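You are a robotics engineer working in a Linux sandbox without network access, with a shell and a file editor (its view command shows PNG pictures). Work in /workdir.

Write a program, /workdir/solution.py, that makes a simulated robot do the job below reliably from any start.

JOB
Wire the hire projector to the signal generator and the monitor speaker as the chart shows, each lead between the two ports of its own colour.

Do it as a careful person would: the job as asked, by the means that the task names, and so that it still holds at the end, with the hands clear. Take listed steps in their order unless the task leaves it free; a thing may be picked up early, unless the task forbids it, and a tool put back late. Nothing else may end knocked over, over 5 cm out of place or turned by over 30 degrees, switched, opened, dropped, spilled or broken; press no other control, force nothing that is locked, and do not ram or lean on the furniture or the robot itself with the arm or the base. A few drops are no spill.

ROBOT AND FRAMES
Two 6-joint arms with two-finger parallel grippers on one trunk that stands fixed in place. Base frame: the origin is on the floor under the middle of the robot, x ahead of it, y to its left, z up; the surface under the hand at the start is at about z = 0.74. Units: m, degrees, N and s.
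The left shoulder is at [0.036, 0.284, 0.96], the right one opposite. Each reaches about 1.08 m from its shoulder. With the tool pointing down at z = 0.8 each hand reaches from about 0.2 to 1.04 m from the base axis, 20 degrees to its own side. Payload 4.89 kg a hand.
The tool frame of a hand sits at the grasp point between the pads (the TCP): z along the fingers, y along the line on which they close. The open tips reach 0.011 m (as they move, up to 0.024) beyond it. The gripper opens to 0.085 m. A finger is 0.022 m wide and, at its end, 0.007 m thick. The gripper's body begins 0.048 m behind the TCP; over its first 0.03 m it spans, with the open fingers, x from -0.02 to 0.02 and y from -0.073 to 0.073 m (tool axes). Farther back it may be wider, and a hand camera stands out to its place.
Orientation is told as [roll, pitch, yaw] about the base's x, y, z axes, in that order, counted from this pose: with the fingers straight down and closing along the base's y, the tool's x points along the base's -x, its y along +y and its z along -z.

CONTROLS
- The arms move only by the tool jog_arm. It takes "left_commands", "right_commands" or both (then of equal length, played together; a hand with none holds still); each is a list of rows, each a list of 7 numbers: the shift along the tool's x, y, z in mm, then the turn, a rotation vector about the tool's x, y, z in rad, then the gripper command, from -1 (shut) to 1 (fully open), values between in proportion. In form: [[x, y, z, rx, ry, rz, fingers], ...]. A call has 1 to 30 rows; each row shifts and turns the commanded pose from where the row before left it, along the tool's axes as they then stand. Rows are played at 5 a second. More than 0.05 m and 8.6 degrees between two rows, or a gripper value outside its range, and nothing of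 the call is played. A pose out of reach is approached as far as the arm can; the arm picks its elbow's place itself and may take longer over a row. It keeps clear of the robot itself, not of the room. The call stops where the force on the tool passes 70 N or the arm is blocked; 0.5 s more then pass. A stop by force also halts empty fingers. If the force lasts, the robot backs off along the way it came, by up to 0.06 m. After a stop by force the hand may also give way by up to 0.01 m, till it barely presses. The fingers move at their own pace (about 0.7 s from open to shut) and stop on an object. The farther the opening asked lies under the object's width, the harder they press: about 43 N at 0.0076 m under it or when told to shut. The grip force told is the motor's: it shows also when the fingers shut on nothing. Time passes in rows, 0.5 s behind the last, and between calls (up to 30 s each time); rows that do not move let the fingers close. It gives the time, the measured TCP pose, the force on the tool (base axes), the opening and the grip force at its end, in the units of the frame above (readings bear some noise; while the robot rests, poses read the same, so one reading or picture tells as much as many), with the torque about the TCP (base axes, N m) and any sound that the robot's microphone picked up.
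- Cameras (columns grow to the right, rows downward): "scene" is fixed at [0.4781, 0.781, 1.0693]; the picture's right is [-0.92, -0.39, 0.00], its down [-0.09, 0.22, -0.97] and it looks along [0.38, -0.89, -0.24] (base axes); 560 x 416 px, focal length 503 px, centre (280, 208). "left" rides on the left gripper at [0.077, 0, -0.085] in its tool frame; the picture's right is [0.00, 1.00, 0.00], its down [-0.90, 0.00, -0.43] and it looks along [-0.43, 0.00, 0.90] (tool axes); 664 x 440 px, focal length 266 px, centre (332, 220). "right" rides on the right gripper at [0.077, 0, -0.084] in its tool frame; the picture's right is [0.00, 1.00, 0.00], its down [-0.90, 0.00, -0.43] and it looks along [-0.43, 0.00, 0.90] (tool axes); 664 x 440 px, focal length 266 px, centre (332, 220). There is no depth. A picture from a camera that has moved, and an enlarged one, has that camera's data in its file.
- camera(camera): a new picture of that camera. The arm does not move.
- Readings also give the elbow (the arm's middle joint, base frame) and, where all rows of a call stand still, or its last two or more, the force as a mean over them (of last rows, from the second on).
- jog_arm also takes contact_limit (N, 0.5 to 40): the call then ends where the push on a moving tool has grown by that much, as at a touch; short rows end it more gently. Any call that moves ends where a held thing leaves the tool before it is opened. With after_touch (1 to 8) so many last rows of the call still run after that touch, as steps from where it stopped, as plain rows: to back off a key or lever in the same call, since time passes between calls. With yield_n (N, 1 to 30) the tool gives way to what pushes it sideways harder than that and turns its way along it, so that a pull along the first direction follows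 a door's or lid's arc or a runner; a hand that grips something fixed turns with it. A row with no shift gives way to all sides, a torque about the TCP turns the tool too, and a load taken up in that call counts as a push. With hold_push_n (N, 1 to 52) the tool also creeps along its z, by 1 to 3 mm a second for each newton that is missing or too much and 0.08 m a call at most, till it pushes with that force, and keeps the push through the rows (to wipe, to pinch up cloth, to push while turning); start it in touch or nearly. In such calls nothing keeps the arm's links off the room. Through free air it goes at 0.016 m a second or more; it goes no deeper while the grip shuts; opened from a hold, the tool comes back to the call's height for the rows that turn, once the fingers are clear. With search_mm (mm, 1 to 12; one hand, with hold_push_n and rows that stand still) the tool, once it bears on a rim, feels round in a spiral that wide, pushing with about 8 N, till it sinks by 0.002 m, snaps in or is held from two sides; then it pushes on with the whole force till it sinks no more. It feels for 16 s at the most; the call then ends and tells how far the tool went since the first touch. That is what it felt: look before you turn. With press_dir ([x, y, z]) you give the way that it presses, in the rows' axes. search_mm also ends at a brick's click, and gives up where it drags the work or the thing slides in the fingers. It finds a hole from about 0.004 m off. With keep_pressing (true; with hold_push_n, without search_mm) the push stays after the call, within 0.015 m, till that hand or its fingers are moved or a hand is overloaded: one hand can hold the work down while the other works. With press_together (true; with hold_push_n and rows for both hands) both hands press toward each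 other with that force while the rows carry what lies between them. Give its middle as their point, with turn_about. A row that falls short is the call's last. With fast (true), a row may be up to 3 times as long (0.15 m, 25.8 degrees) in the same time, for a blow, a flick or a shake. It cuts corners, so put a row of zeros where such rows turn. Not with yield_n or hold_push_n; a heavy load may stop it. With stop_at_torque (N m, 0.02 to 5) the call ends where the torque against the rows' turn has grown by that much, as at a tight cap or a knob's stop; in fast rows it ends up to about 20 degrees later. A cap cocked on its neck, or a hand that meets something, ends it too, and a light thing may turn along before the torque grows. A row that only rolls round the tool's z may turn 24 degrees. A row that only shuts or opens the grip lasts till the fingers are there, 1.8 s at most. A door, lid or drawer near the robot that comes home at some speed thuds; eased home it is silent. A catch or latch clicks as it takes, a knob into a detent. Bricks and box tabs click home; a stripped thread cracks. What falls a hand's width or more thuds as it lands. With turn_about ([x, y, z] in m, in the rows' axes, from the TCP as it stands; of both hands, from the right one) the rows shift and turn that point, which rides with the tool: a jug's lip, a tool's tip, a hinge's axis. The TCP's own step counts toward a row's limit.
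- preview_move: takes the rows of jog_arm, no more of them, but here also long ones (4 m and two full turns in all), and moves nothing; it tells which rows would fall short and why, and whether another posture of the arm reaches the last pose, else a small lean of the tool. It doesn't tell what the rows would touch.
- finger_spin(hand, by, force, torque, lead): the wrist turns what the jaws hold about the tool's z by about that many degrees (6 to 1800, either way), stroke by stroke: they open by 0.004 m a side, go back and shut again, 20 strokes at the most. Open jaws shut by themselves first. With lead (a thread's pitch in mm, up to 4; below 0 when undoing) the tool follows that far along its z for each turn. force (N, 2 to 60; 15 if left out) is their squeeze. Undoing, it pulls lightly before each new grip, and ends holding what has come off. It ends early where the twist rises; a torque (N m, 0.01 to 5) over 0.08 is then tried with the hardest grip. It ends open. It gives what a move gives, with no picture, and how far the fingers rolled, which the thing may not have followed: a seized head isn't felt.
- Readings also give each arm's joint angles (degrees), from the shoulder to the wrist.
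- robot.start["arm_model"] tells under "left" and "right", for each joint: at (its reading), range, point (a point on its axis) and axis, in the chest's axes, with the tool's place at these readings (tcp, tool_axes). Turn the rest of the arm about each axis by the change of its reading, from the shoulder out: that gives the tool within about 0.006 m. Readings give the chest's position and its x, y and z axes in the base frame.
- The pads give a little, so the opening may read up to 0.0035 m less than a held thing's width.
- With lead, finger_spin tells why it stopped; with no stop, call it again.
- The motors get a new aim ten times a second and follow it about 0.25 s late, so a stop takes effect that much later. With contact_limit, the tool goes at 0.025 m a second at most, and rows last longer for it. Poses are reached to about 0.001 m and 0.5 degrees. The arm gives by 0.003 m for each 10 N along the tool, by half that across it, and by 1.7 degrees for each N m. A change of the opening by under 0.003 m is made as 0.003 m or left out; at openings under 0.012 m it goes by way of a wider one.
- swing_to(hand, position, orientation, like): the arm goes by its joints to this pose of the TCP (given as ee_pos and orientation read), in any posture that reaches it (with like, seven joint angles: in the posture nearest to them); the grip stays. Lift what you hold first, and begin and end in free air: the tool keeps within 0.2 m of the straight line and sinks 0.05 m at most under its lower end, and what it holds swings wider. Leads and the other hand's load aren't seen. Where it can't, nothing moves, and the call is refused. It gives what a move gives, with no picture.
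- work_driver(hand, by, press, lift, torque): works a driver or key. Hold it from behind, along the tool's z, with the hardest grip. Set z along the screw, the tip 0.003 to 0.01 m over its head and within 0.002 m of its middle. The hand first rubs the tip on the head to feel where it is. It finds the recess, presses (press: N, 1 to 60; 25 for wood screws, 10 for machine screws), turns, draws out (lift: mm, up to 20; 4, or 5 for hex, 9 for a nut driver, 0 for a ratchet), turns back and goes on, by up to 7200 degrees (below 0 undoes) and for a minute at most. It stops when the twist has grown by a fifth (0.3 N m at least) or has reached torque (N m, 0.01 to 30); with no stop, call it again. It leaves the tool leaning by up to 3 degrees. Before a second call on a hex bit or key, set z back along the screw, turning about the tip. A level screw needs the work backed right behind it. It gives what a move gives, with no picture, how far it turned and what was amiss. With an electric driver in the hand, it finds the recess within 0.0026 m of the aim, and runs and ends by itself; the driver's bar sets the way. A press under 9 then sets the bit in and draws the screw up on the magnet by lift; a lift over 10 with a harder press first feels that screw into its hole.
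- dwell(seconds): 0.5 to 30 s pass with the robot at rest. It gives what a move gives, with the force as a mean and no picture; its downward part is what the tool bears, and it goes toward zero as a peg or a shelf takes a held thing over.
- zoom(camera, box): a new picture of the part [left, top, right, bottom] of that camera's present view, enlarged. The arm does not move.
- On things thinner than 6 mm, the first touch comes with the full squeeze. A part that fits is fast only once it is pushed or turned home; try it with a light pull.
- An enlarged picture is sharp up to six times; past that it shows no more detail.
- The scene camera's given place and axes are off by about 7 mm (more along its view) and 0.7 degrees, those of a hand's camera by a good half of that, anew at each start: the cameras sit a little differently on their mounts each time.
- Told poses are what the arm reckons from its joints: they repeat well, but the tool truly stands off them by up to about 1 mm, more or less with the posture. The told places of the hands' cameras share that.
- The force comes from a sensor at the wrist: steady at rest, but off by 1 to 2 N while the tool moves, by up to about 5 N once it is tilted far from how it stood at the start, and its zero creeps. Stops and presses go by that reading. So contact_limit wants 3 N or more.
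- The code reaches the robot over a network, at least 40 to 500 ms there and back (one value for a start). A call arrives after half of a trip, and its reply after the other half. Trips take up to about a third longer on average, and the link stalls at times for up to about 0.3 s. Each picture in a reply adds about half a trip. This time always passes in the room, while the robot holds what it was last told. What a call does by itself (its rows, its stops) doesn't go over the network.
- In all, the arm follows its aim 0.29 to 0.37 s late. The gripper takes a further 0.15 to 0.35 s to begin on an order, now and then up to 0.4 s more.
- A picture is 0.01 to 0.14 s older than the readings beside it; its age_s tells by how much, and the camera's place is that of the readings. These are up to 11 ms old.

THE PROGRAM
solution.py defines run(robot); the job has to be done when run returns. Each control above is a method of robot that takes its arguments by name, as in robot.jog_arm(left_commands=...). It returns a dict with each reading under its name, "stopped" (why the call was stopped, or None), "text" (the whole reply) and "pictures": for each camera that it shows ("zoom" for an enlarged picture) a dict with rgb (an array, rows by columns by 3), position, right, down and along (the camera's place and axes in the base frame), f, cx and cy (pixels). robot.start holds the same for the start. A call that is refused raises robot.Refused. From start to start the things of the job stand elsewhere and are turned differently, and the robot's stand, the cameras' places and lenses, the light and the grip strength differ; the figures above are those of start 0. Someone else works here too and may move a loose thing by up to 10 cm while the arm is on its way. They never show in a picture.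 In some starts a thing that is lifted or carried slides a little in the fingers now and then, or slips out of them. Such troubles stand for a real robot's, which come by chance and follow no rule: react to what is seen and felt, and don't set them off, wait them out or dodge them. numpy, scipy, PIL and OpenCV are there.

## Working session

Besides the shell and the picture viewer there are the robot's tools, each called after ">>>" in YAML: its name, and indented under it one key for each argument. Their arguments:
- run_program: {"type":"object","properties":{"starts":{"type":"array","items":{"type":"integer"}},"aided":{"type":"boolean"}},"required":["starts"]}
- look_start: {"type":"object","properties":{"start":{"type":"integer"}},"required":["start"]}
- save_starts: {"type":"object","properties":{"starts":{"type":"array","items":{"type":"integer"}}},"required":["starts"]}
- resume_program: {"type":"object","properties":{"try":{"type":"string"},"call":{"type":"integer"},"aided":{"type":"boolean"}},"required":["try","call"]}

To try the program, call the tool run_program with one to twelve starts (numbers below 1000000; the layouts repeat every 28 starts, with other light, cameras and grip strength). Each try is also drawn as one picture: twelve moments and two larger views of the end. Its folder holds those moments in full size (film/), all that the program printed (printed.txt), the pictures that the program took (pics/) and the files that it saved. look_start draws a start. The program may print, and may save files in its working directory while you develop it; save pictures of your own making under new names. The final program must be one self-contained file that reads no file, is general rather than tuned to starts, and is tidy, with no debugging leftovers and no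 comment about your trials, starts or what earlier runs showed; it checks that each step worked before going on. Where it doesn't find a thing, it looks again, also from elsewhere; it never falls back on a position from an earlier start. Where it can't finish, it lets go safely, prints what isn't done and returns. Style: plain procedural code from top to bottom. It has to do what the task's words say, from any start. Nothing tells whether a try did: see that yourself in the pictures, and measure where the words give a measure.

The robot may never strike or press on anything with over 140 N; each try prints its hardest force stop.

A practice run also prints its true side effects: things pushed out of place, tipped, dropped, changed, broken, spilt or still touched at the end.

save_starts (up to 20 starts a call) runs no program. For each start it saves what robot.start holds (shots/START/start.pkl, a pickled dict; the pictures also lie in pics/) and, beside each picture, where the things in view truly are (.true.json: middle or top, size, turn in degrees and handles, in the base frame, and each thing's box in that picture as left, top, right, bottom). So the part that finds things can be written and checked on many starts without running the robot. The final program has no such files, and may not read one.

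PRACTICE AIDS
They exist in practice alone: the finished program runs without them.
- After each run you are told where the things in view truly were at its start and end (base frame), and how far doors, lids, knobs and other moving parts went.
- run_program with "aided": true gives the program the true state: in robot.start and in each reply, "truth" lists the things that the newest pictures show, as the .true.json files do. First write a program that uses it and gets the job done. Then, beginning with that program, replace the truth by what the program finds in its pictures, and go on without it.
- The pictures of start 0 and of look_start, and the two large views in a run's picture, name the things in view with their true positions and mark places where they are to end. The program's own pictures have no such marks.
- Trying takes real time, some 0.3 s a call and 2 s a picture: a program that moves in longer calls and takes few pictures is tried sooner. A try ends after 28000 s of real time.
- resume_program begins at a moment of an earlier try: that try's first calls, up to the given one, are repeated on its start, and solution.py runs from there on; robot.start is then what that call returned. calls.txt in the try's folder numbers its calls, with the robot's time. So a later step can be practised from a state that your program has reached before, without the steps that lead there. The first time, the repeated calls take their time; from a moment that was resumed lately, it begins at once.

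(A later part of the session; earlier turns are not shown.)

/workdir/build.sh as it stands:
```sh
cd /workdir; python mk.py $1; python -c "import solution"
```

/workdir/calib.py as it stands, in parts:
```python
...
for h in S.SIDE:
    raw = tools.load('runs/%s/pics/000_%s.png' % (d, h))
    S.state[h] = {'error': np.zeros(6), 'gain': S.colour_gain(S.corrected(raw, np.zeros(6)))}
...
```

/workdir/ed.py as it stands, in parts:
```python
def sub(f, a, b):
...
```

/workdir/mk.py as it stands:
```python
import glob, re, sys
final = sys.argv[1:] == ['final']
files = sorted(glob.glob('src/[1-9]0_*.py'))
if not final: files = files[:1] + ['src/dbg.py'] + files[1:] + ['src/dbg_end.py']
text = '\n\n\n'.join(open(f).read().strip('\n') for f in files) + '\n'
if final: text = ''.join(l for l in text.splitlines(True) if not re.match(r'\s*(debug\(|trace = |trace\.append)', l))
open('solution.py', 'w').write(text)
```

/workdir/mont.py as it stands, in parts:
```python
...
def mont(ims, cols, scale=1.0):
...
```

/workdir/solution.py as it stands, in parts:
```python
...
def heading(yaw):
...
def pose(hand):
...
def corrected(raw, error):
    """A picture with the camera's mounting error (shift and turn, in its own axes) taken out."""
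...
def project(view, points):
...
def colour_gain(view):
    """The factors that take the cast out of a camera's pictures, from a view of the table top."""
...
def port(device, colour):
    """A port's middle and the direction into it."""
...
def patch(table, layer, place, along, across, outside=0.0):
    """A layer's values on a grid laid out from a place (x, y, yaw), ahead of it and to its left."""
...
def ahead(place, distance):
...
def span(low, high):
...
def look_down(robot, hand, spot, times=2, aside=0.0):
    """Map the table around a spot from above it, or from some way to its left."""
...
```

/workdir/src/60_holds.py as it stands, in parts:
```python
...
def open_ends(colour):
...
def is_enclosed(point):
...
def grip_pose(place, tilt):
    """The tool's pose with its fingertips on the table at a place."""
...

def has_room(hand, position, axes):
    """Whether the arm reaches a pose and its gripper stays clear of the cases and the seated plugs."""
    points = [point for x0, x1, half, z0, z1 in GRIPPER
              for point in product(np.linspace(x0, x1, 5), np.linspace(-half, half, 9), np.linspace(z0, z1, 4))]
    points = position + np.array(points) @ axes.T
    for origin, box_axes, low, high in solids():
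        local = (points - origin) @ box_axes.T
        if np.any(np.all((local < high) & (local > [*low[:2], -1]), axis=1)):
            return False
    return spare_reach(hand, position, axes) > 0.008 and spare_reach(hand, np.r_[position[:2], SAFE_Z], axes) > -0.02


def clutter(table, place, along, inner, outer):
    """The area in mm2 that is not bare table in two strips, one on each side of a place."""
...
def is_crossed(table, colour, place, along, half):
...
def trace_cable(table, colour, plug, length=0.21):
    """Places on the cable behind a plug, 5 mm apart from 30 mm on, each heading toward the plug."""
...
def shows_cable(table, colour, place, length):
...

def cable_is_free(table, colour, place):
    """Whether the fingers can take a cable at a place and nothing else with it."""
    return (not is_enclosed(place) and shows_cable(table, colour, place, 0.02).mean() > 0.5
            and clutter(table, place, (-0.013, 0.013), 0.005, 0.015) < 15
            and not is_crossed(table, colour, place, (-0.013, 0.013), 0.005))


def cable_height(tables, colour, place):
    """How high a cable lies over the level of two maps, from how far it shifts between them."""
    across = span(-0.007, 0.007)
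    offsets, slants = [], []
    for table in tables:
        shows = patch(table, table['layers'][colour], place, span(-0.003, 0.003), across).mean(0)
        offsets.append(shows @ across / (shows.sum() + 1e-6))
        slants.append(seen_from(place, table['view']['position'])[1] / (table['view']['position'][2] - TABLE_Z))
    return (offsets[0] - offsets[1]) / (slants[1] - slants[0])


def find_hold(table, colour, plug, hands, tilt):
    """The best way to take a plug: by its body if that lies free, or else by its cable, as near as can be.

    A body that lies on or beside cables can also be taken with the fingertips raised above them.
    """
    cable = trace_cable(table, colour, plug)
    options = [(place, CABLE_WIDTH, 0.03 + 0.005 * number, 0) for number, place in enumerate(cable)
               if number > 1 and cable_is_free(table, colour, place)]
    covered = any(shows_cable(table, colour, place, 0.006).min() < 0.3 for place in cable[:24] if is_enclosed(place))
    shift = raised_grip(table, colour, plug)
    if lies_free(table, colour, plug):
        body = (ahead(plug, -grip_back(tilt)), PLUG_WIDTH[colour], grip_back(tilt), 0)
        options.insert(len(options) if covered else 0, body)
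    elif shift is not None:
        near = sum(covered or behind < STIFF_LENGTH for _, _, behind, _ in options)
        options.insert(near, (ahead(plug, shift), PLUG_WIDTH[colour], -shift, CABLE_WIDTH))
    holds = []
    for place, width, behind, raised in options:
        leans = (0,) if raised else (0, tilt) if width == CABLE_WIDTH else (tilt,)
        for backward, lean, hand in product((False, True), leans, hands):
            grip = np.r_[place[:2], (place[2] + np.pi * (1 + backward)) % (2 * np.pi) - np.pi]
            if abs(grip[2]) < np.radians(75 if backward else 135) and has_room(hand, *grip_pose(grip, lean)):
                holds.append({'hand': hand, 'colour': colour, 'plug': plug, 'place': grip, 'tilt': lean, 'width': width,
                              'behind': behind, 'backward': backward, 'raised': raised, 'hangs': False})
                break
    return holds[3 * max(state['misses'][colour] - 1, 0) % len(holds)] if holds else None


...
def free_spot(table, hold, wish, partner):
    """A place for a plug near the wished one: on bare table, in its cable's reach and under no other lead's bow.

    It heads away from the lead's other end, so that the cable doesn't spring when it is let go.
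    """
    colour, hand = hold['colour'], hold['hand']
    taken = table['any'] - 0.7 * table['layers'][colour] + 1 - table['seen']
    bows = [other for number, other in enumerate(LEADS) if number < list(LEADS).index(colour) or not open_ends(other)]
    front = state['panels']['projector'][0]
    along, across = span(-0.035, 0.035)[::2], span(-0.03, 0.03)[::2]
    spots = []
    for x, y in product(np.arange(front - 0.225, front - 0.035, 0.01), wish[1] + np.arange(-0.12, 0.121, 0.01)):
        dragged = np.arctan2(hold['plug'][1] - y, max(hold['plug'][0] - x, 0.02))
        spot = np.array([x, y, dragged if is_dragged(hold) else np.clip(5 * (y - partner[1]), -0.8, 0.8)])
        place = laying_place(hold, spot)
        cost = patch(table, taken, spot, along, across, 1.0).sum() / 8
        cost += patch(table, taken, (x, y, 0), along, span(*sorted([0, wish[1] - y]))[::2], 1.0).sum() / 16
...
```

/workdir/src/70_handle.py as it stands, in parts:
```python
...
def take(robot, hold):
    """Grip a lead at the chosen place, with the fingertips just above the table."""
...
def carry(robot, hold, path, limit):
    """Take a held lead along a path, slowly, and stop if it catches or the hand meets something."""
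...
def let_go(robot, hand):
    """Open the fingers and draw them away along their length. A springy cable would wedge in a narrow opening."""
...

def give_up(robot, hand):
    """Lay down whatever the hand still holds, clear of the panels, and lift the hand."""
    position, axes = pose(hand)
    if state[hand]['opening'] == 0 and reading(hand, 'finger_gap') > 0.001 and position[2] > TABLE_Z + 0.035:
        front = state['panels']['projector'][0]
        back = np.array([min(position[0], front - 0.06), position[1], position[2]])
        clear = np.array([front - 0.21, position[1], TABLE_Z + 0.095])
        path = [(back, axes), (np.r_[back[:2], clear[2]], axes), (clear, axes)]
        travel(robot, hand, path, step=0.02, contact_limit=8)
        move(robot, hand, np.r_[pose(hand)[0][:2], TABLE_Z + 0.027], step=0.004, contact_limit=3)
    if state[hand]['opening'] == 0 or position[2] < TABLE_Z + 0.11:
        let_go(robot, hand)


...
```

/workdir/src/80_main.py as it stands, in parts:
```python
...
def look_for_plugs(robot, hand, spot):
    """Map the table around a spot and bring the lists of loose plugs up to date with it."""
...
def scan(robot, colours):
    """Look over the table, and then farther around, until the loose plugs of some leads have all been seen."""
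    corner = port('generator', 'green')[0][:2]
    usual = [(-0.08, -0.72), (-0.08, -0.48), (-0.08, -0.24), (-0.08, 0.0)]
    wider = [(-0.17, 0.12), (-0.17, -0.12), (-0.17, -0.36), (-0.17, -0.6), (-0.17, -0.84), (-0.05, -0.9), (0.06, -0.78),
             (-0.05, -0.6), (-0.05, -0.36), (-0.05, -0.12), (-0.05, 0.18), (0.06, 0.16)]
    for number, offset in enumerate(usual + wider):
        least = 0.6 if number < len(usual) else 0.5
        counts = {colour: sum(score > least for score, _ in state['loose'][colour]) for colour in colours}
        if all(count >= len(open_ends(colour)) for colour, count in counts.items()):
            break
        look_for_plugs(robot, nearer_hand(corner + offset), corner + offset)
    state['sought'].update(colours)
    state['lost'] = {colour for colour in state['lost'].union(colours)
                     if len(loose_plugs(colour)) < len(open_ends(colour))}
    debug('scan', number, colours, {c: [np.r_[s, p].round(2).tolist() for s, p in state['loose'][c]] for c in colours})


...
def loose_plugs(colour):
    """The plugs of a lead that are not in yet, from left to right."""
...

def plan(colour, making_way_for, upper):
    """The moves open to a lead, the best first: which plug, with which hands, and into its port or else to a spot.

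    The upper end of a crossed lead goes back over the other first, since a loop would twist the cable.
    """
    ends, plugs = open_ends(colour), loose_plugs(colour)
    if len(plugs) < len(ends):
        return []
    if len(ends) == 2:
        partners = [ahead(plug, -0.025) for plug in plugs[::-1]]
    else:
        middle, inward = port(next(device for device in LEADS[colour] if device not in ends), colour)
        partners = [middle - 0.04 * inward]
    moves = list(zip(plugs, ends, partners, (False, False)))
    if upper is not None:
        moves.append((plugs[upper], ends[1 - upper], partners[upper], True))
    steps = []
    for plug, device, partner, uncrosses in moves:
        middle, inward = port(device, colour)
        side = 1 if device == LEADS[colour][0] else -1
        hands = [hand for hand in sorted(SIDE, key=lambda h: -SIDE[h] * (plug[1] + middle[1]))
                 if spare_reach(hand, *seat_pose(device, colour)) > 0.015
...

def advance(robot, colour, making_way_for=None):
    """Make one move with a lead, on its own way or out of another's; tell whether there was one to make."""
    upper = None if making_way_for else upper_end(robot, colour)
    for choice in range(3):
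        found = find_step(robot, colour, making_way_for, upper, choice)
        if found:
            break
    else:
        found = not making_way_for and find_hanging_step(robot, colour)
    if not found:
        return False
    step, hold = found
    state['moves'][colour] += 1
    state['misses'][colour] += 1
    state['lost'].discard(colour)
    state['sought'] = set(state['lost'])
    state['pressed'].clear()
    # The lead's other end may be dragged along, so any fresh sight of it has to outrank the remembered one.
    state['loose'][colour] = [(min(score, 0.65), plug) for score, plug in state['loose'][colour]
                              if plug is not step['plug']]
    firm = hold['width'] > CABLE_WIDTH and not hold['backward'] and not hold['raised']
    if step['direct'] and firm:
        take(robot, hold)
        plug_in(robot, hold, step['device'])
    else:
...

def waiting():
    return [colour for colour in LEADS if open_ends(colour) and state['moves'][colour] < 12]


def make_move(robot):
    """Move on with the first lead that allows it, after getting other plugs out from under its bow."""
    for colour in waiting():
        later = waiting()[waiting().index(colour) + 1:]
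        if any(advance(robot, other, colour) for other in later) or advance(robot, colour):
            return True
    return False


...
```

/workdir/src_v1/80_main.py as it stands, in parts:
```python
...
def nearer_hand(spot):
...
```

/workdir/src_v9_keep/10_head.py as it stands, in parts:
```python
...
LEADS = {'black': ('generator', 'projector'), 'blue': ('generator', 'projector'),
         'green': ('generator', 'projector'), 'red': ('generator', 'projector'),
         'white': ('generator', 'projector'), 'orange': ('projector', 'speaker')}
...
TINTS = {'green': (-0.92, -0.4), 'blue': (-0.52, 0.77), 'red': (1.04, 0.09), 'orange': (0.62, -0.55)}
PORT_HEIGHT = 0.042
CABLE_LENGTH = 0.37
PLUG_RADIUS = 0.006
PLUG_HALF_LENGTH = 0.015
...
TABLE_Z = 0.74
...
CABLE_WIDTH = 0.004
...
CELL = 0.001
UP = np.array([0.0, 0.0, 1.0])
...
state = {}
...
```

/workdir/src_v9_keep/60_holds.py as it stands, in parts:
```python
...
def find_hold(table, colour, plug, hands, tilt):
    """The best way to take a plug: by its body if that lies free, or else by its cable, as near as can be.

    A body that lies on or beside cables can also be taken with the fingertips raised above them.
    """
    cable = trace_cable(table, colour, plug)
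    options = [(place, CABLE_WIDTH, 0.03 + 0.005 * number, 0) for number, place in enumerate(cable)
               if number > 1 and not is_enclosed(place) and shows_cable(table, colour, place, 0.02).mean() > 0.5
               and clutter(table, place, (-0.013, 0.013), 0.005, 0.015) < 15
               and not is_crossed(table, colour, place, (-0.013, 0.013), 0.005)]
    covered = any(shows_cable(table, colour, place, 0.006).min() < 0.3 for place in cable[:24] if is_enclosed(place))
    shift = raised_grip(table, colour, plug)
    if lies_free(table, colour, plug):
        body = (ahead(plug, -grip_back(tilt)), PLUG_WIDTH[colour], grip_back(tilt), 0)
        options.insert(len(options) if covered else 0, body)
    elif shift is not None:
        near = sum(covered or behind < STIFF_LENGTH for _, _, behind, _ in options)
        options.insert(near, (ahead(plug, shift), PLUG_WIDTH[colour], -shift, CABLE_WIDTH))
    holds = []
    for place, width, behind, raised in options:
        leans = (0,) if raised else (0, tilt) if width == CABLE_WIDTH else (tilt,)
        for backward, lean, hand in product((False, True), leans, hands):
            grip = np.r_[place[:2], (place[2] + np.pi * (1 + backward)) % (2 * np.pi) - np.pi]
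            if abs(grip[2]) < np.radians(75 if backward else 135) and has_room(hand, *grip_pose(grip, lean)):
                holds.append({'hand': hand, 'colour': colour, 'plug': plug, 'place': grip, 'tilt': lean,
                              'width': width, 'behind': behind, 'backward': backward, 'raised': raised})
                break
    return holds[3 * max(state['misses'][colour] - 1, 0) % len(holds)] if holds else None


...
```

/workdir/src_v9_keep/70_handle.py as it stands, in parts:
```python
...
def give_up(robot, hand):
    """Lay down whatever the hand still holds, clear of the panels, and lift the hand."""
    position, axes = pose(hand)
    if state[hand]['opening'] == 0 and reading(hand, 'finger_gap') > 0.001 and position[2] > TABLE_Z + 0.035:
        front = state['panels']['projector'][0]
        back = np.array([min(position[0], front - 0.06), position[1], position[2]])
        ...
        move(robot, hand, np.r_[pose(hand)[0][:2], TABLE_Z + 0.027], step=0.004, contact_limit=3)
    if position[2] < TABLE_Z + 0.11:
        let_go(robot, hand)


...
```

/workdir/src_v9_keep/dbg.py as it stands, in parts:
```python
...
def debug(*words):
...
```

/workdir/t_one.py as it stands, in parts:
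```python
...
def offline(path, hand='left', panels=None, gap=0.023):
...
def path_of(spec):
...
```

View /workdir/v/a.png

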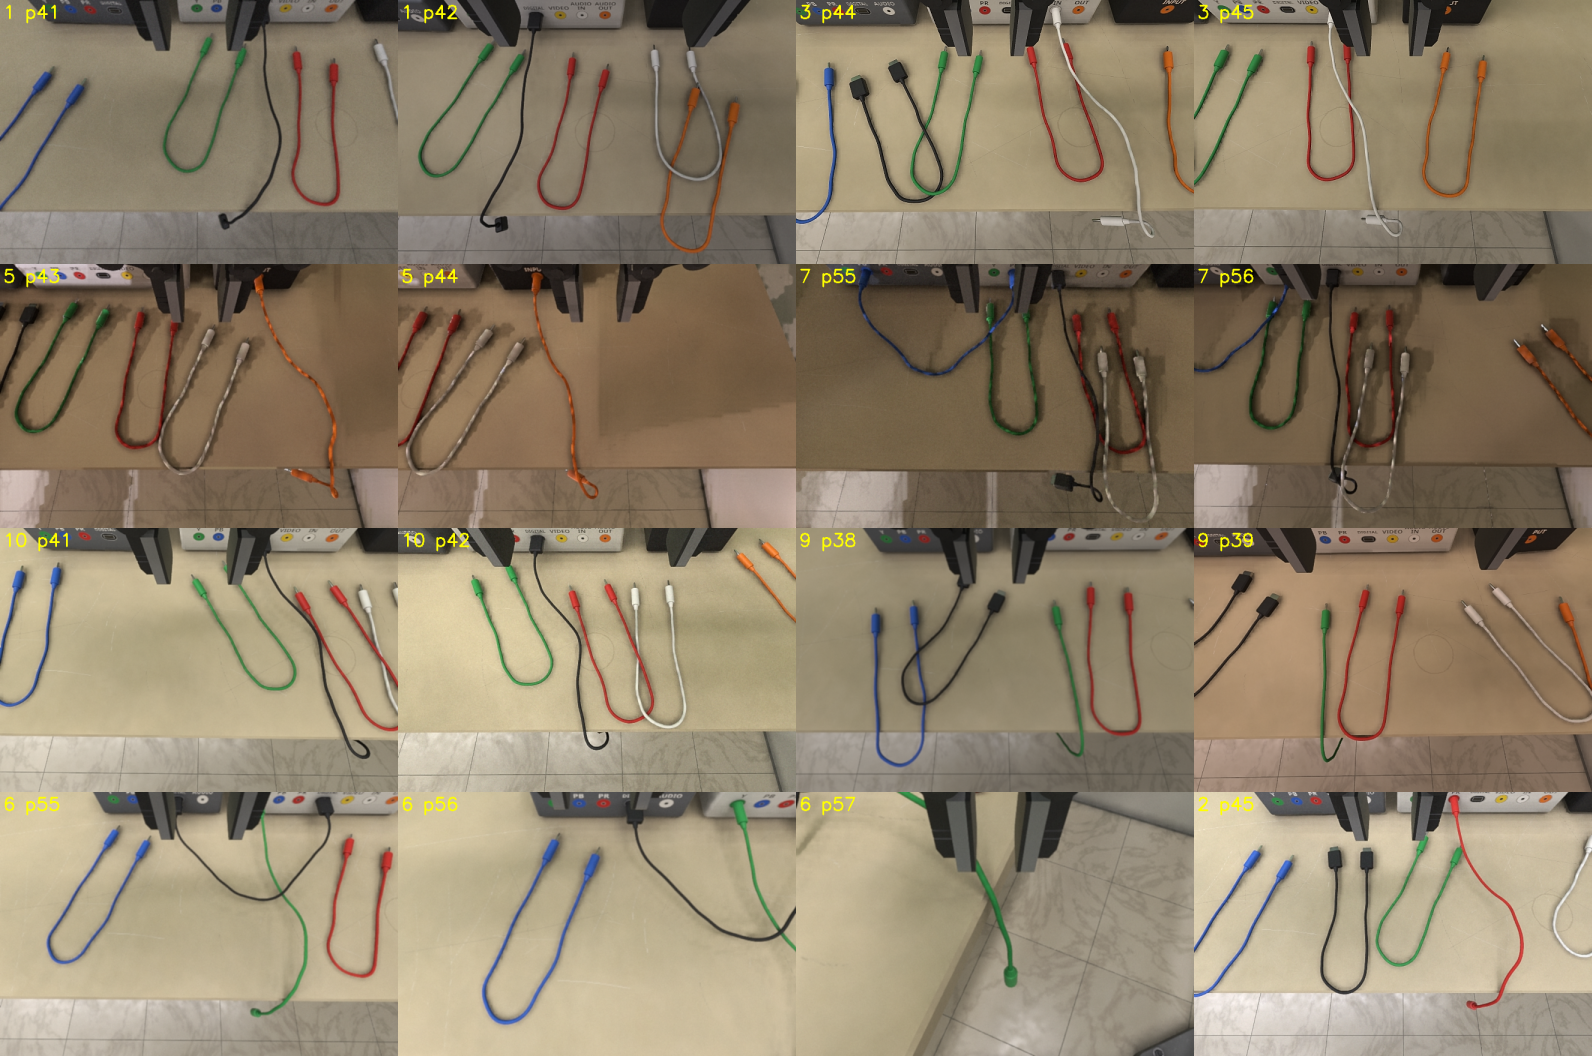

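```bash
cd /workdir && rm -rf src_v10_tmp && cp -r src src_v10_tmp && cp src_v9_keep/*.py src/ && cat > e1.py <<'EOF'
from ed import *
sub('10_head.py', "PORT_HEIGHT = 0.042\n", "PORT_HEIGHT = 0.042\nEDGE_DISTANCE = 0.297  # from the panels to the table's front edge\n")
sub('60_holds.py', '''def cable_height(''', '''def cable_is_free(table, colour, place):
    """Whether the fingers can take a cable at a place and nothing else with it."""
    return (not is_enclosed(place) and shows_cable(table, colour, place, 0.02).mean() > 0.5
            and clutter(table, place, (-0.013, 0.013), 0.005, 0.015) < 15
            and not is_crossed(table, colour, place, (-0.013, 0.013), 0.005))


def find_overhang(table, colour):
    """Of a cable that runs over the table's front edge, the nearest free place, heading inward; or None."""
    edge = state['panels']['projector'][0] - EDGE_DISTANCE
    sideways = table['origin'][1] + CELL * np.arange(0, table['seen'].shape[1], 2)
    trials = np.array(list(product([edge + 0.012], sideways, np.radians(np.arange(110, 251, 7)))))
    fits = [patch(table, table['layers'][colour], trial, span(-0.035, 0), [0]).mean() for trial in trials]
    debug('   overhang', colour, float(max(fits)), trials[np.argmax(fits)])
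    if max(fits) < 0.45:
        return None
    for place in trace_cable(table, colour, ahead(trials[np.argmax(fits)], 0.02))[:24]:
        if place[0] > edge + 0.025 and np.cos(place[2]) < 0.2 and cable_is_free(table, colour, place):
            return np.r_[place[:2], place[2] - np.copysign(np.pi, place[2])]
    return None


def cable_height(''')
sub('60_holds.py', '''               if number > 1 and not is_enclosed(place) and shows_cable(table, colour, place, 0.02).mean() > 0.5
               and clutter(table, place, (-0.013, 0.013), 0.005, 0.015) < 15
               and not is_crossed(table, colour, place, (-0.013, 0.013), 0.005)]
''', '''               if number > 1 and cable_is_free(table, colour, place)]
''')
sub('70_handle.py', """    if position[2] < TABLE_Z + 0.11:
        let_go""", """    if state[hand]['opening'] == 0 or position[2] < TABLE_Z + 0.11:
        let_go""")
sub('70_handle.py', '''def give_up(robot, hand):''', '''def haul(robot, hold, place):
    """Lift a held cable, so that its hanging plug clears the table's edge, and leave it just above a place."""
    hand = hold['hand']
    position, axes = pose(hand)
    goal, goal_axes = grip_pose(place, 0)
    carry(robot, hold, [(position + 0.05 * heading(hold['place'][2]) + 0.06 * UP, axes), (goal + 0.09 * UP, goal_axes),
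                        (goal + 0.03 * UP, goal_axes)], 7)
    let_go(robot, hand)


def give_up(robot, hand):''')
sub('80_main.py', '''def plan(colour, making_way_for, upper):''', '''def seated_tail(colour):
    """Where the cable leaves the one seated plug of a lead."""
    middle, inward = port(next(device for device in LEADS[colour] if (device, colour) in state['seated']), colour)
    return middle - 0.04 * inward


def plan(colour, making_way_for, upper):''')
sub('80_main.py', '''    if len(ends) == 2:
        partners = [ahead(plug, -0.025) for plug in plugs[::-1]]
    else:
        middle, inward = port(next(device for device in LEADS[colour] if device not in ends), colour)
        partners = [middle - 0.04 * inward]
''', '''    partners = [ahead(plug, -0.025) for plug in plugs[::-1]] if len(ends) == 2 else [seated_tail(colour)]
''')
sub('80_main.py', '''def advance(robot, colour, making_way_for=None):''', '''def begin_move(colour):
    """Count a move; it may uncover plugs or tug at seated ones, so those are to be sought and pressed anew."""
    state['moves'][colour] += 1
    state['lost'].discard(colour)
    state['sought'] = set(state['lost'])
    state['pressed'].clear()


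def advance(robot, colour, making_way_for=None):''')
sub('80_main.py', '''    state['moves'][colour] += 1
    state['misses'][colour] += 1
    state['sought'] = set(state['lost'])
    state['pressed'].clear()
''', '''    begin_move(colour)
    state['misses'][colour] += 1
''')
sub('80_main.py', '''def waiting():''', '''def fetch_back(robot, colour):
    """If a lead's missing plug hangs over the table's edge, bring it in by its cable; tell whether it did hang."""
    ends, plugs = open_ends(colour), loose_plugs(colour)
    if len(plugs) != len(ends) - 1:
        return False
    front, other_end = state['panels']['projector'][0], (plugs[0] if plugs else seated_tail(colour))[1]
    side = np.sign(np.mean([port(device, colour)[0][1] for device in ends]) - other_end)
    goal = np.array([front - 0.125, other_end + 0.13 * side, -side * np.radians(90)])
    for aside in (0.1 * side, -0.1 * side):
        spot = np.array([front - 0.21, other_end + aside])
        place = find_overhang(look_down(robot, nearer_hand(spot), spot, 1.4), colour)
        debug('HANGING', colour, place, goal)
        if place is None:
            continue
        hand = nearer_hand(place + goal)
        if has_room(hand, *grip_pose(place, 0)) and has_room(hand, *grip_pose(goal, 0)):
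            hold = {'hand': hand, 'colour': colour, 'place': place, 'tilt': 0, 'width': CABLE_WIDTH, 'raised': 0}
            begin_move(colour)
            take(robot, hold)
            haul(robot, hold, goal)
            look_for_plugs(robot, hand, goal[:2] - [0.04, 0])
            return True
    return False


def waiting():''')
sub('80_main.py', '''        if any(advance(robot, other, colour) for other in later) or advance(robot, colour):
''', '''        if any(advance(robot, other, colour) for other in later) or advance(robot, colour) or fetch_back(robot, colour):
''')
EOF
python e1.py && sh build.sh && cat > t_z.py <<'EOF'
from t_one import *
import solution as S
S.debug = lambda *a: None
_load = tools.load
ims = []
cases = [(0, 41, 'green'), (1, 41, 'black'), (1, 42, 'black'), (2, 45, 'red'), (3, 44, 'white'), (3, 45, 'white'), (4, 46, 'blue'), (5, 43, 'orange'), (5, 44, 'orange'), (6, 55, 'green'),
         (7, 55, 'black'), (7, 56, 'black'), (8, 53, 'red'), (9, 38, 'green'), (10, 41, 'black'), (10, 42, 'black'), (11, 44, 'white'), (11, 54, 'white'), (11, 63, 'white'), (9, 39, 'green')]
for s, n, colour in cases:
    d = '043_start%d' % s
    path = path_of('%s:%d' % (d, n))
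    hand = 'left' if _load(path)['position'][1] > 0 else 'right'
    gain = colour_gain(corrected(_load('runs/%s/pics/000_%s.png' % (d, hand)), np.zeros(6)))
    tools.load = lambda p: (lambda r: dict(r, rgb=r['rgb'] * gain))(_load(p))
    panels = {'generator': np.array([0.881, 2.286, 0.0]), 'projector': np.array([0.881, 2.054, 0.0]), 'speaker': np.array([0.881, -2.3, 0])}
    v, T = offline(path, hand, panels)
    out = {c: find_overhang(T, c) for c in LEADS}
    print(s, n, colour, out[colour] is not None and out[colour].round(3), '| others:', [c for c in LEADS if c != colour and out[c] is not None])
    im = cv2.cvtColor(np.clip(v['rgb'], 0, 255).astype(np.uint8), cv2.COLOR_RGB2BGR)
    P = lambda x, y: tuple(int(k) for k in project(v, np.array([x, y, 0.742])))
    cv2.line(im, P(0.881 - EDGE_DISTANCE, -0.8), P(0.881 - EDGE_DISTANCE, 0.8), (255, 0, 255), 1)
    for c, p in out.items():
        if p is not None:
            col = (0, 255, 255) if c == colour else (255, 255, 0)
            cv2.circle(im, P(*p[:2]), 8, col, 2); cv2.line(im, P(*p[:2]), P(*ahead(p, 0.03)[:2]), col, 1)
    im = im[::-1, ::-1].copy(); cv2.putText(im, '%d p%d %s' % (s, n, colour), (5, 30), 0, 1, (0, 255, 255), 2); ims.append(im)
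cv2.imwrite('v/a.png', mont(ims, 4, 0.6))
EOF
time python t_z.py
```

```text
0 41 green [0.611 0.37  0.038] | others: ['blue']
1 41 black [ 0.611 -0.033 -0.708] | others: ['blue', 'red']
1 42 black [ 0.613 -0.02  -0.451] | others: ['red', 'orange']
2 45 red [ 0.611 -0.055 -0.683] | others: ['black', 'blue']
3 44 white [ 0.611 -0.259 -0.11 ] | others: ['black', 'blue']
3 45 white [ 0.61  -0.245  0.244] | others: ['orange']
4 46 blue [0.611 0.384 0.147] | others: ['black', 'red']
5 43 orange [ 0.61  -0.385 -0.329] | others: ['white']
5 44 orange [ 0.611 -0.382  0.05 ] | others: ['white']
6 55 green [ 0.612 -0.031 -0.586] | others: []
7 55 black False | others: ['white']
7 56 black False | others: []
8 53 red [ 0.612 -0.004 -0.943] | others: ['blue']
9 38 green [ 0.611 -0.098  0.013] | others: ['blue', 'red']
10 41 black [ 0.611 -0.079  0.232] | others: ['red']
10 42 black False | others: ['red', 'white']
11 44 white [ 0.634 -0.172 -0.298] | others: ['blue']
11 54 white [ 0.61  -0.112 -1.075] | others: ['blue']
11 63 white [ 0.61  -0.06  -1.137] | others: ['blue']
9 39 green [ 0.611 -0.101  0.072] | others: ['red', 'white']
real	0m46.504s
user	0m45.038s
sys	0m0.288s
```

View /workdir/v/a.png

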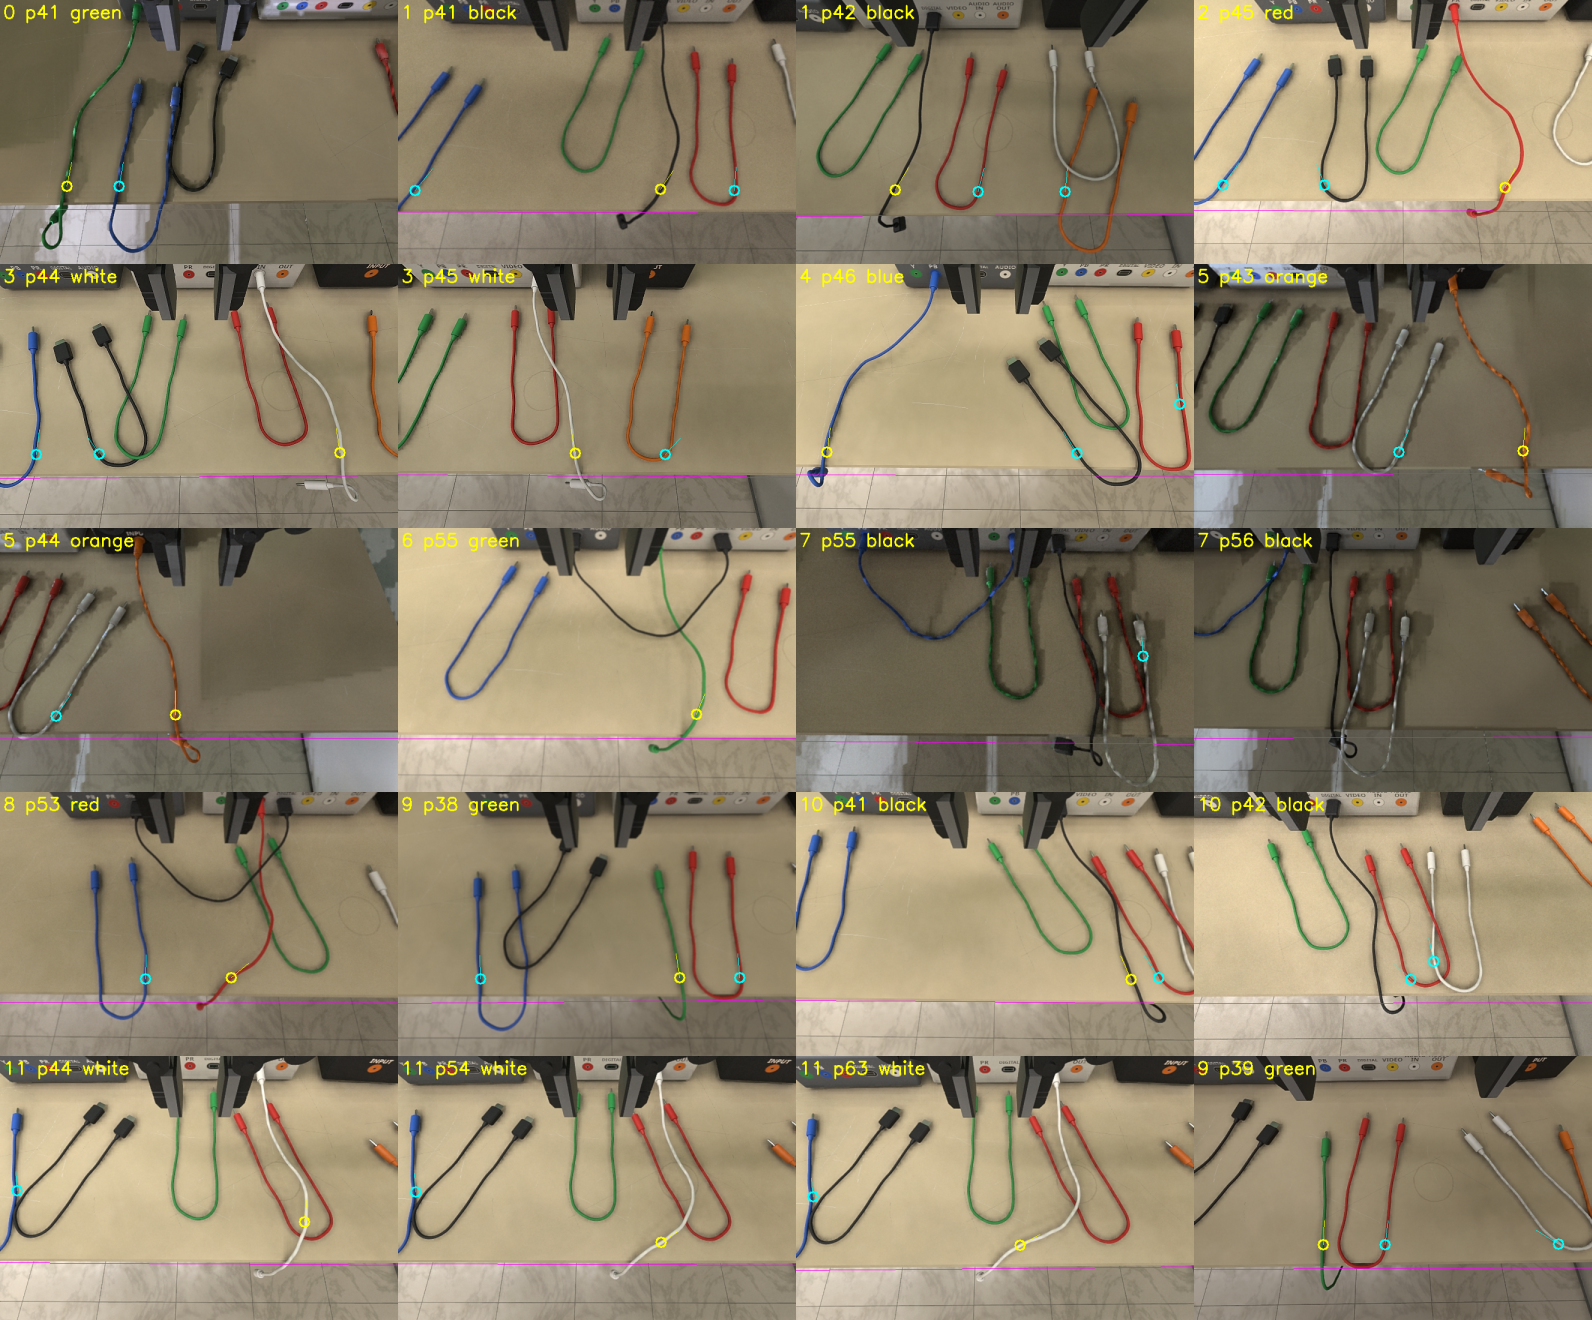

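```bash
cd /workdir && ls src && sh build.sh final && python lint.py; awk 'length>120' solution.py; wc -l solution.py; grep -n "def find_overhang" -A48 solution.py; grep -n "def haul" -A60 solution.py
```

```text
10_head.py
20_motion.py
30_camera.py
40_ports.py
50_plugs.py
60_holds.py
70_handle.py
80_main.py
dbg.py
dbg_end.py
exp1.py
exp2.py
exp3.py
exp4.py
exp5.py
unused top run
1409 solution.py
745:def find_overhang(table, colour):
746-    """Of a cable that runs over the table's front edge, the nearest free place, heading inward; or None."""
747-    edge = state['panels']['projector'][0] - EDGE_DISTANCE
748-    sideways = table['origin'][1] + CELL * np.arange(0, table['seen'].shape[1], 2)
749-    trials = np.array(list(product([edge + 0.012], sideways, np.radians(np.arange(110, 251, 7)))))
750-    fits = [patch(table, table['layers'][colour], trial, span(-0.035, 0), [0]).mean() for trial in trials]
751-    if max(fits) < 0.45:
752-        return None
753-    for place in trace_cable(table, colour, ahead(trials[np.argmax(fits)], 0.02))[:24]:
754-        if place[0] > edge + 0.025 and np.cos(place[2]) < 0.2 and cable_is_free(table, colour, place):
755-            return np.r_[place[:2], place[2] - np.copysign(np.pi, place[2])]
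756-    return None
757-
758-
759-def cable_height(tables, colour, place):
760-    """How high a cable lies over the level of two maps, from how far it shifts between them."""
761-    across = span(-0.007, 0.007)
762-    offsets, slants = [], []
763-    for table in tables:
764-        shows = patch(table, table['layers'][colour], place, span(-0.003, 0.003), across).mean(0)
765-        offsets.append(shows @ across / (shows.sum() + 1e-6))
766-        slants.append(seen_from(place, table['view']['position'])[1] / (table['view']['position'][2] - TABLE_Z))
767-    return (offsets[0] - offsets[1]) / (slants[1] - slants[0])
768-
769-
770-def find_hold(table, colour, plug, hands, tilt):
771-    """The best way to take a plug: by its body if that lies free, or else by its cable, as near as can be.
772-
773-    A body that lies on or beside cables can also be taken with the fingertips raised above them.
774-    """
775-    cable = trace_cable(table, colour, plug)
776-    options = [(place, CABLE_WIDTH, 0.03 + 0.005 * number, 0) for number, place in enumerate(cable)
777-               if number > 1 and cable_is_free(table, colour, place)]
778-    covered = any(shows_cable(table, colour, place, 0.006).min() < 0.3 for place in cable[:24] if is_enclosed(place))
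779-    shift = raised_grip(table, colour, plug)
780-    if lies_free(table, colour, plug):
781-        body = (ahead(plug, -grip_back(tilt)), PLUG_WIDTH[colour], grip_back(tilt), 0)
782-        options.insert(len(options) if covered else 0, body)
783-    elif shift is not None:
784-        near = sum(covered or behind < STIFF_LENGTH for _, _, behind, _ in options)
785-        options.insert(near, (ahead(plug, shift), PLUG_WIDTH[colour], -shift, CABLE_WIDTH))
786-    holds = []
787-    for place, width, behind, raised in options:
788-        leans = (0,) if raised else (0, tilt) if width == CABLE_WIDTH else (tilt,)
789-        for backward, lean, hand in product((False, True), leans, hands):
790-            grip = np.r_[place[:2], (place[2] + np.pi * (1 + backward)) % (2 * np.pi) - np.pi]
791-            if abs(grip[2]) < np.radians(75 if backward else 135) and has_room(hand, *grip_pose(grip, lean)):
792-                holds.append({'hand': hand, 'colour': colour, 'plug': plug, 'place': grip, 'tilt': lean,
793-                              'width': width, 'behind': behind, 'backward': backward, 'raised': raised})
931:def haul(robot, hold, place):
932-    """Lift a held cable, so that its hanging plug clears the table's edge, and leave it just above a place."""
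933-    hand = hold['hand']
934-    position, axes = pose(hand)
935-    goal, goal_axes = grip_pose(place, 0)
936-    carry(robot, hold, [(position + 0.05 * heading(hold['place'][2]) + 0.06 * UP, axes), (goal + 0.09 * UP, goal_axes),
937-                        (goal + 0.03 * UP, goal_axes)], 7)
938-    let_go(robot, hand)
939-
940-
941-def give_up(robot, hand):
942-    """Lay down whatever the hand still holds, clear of the panels, and lift the hand."""
943-    position, axes = pose(hand)
944-    if state[hand]['opening'] == 0 and reading(hand, 'finger_gap') > 0.001 and position[2] > TABLE_Z + 0.035:
945-        front = state['panels']['projector'][0]
946-        back = np.array([min(position[0], front - 0.06), position[1], position[2]])
947-        clear = np.array([front - 0.21, position[1], TABLE_Z + 0.095])
948-        path = [(back, axes), (np.r_[back[:2], clear[2]], axes), (clear, axes)]
949-        travel(robot, hand, path, step=0.02, contact_limit=8)
950-        move(robot, hand, np.r_[pose(hand)[0][:2], TABLE_Z + 0.027], step=0.004, contact_limit=3)
951-    if state[hand]['opening'] == 0 or position[2] < TABLE_Z + 0.11:
952-        let_go(robot, hand)
953-
954-
955-# ---------------------------------------------------------------- plugging in
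956-
957-def seat_pose(device, colour, grip_height=TABLE_Z + 0.0265):
958-    """The tool's pose with the held plug home in its port."""
959-    middle, inward = port(device, colour)
960-    position = middle - inward * (PLUG_HALF_LENGTH + grip_back(TILT[device]))
961-    position[2] = grip_height + PORT_HEIGHT - PLUG_RADIUS + 0.0001
962-    return position, tool_axes(state['panels'][device][2], TILT[device])
963-
964-
965-def bring_to_port(robot, hold, device):
966-    """Carry a held plug before its port, sight the port between the fingers and line up with it."""
967-    hand, colour = hold['hand'], hold['colour']
968-    home, axes = seat_pose(device, colour, hold['height'])
969-    middle, inward = port(device, colour)
970-    before = home - 0.04 * inward
971-    carry(robot, hold, way_out(hand, home[2] + 0.028) + [(before + 0.028 * UP, axes), (before, axes)], 8)
972-    for aside in (0.003, -0.003, 0):
973-        view = look(robot, hand, middle, 3)
974-        hole = find_hole(view, middle, inward, colour, 0.013)
975-        if hole is not None:
976-            break
977-        carry(robot, hold, [(before + aside * np.cross(UP, inward), axes)], 8)
978-    else:
979-        raise Trouble('the %s port of the %s does not show where it was' % (colour, device))
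980-    shift = on_plane(view, project(view, hole), middle, UP) - middle
981-    state['panels'][device][:2] += shift[:2]
982-    home += shift + state[hand]['aim'] * np.cross(UP, inward)
983-    return home, axes
984-
985-
986-def is_caught(robot, hand, inward):
987-    """Whether the held plug's pin sits in a hole, so that it can't go sideways."""
988-    position = pose(hand)[0]
989-    caught = move(robot, hand, position + 0.005 * np.cross(UP, inward), step=0.001, contact_limit=4)
990-    move(robot, hand, position)
991-    return bool(caught)
```

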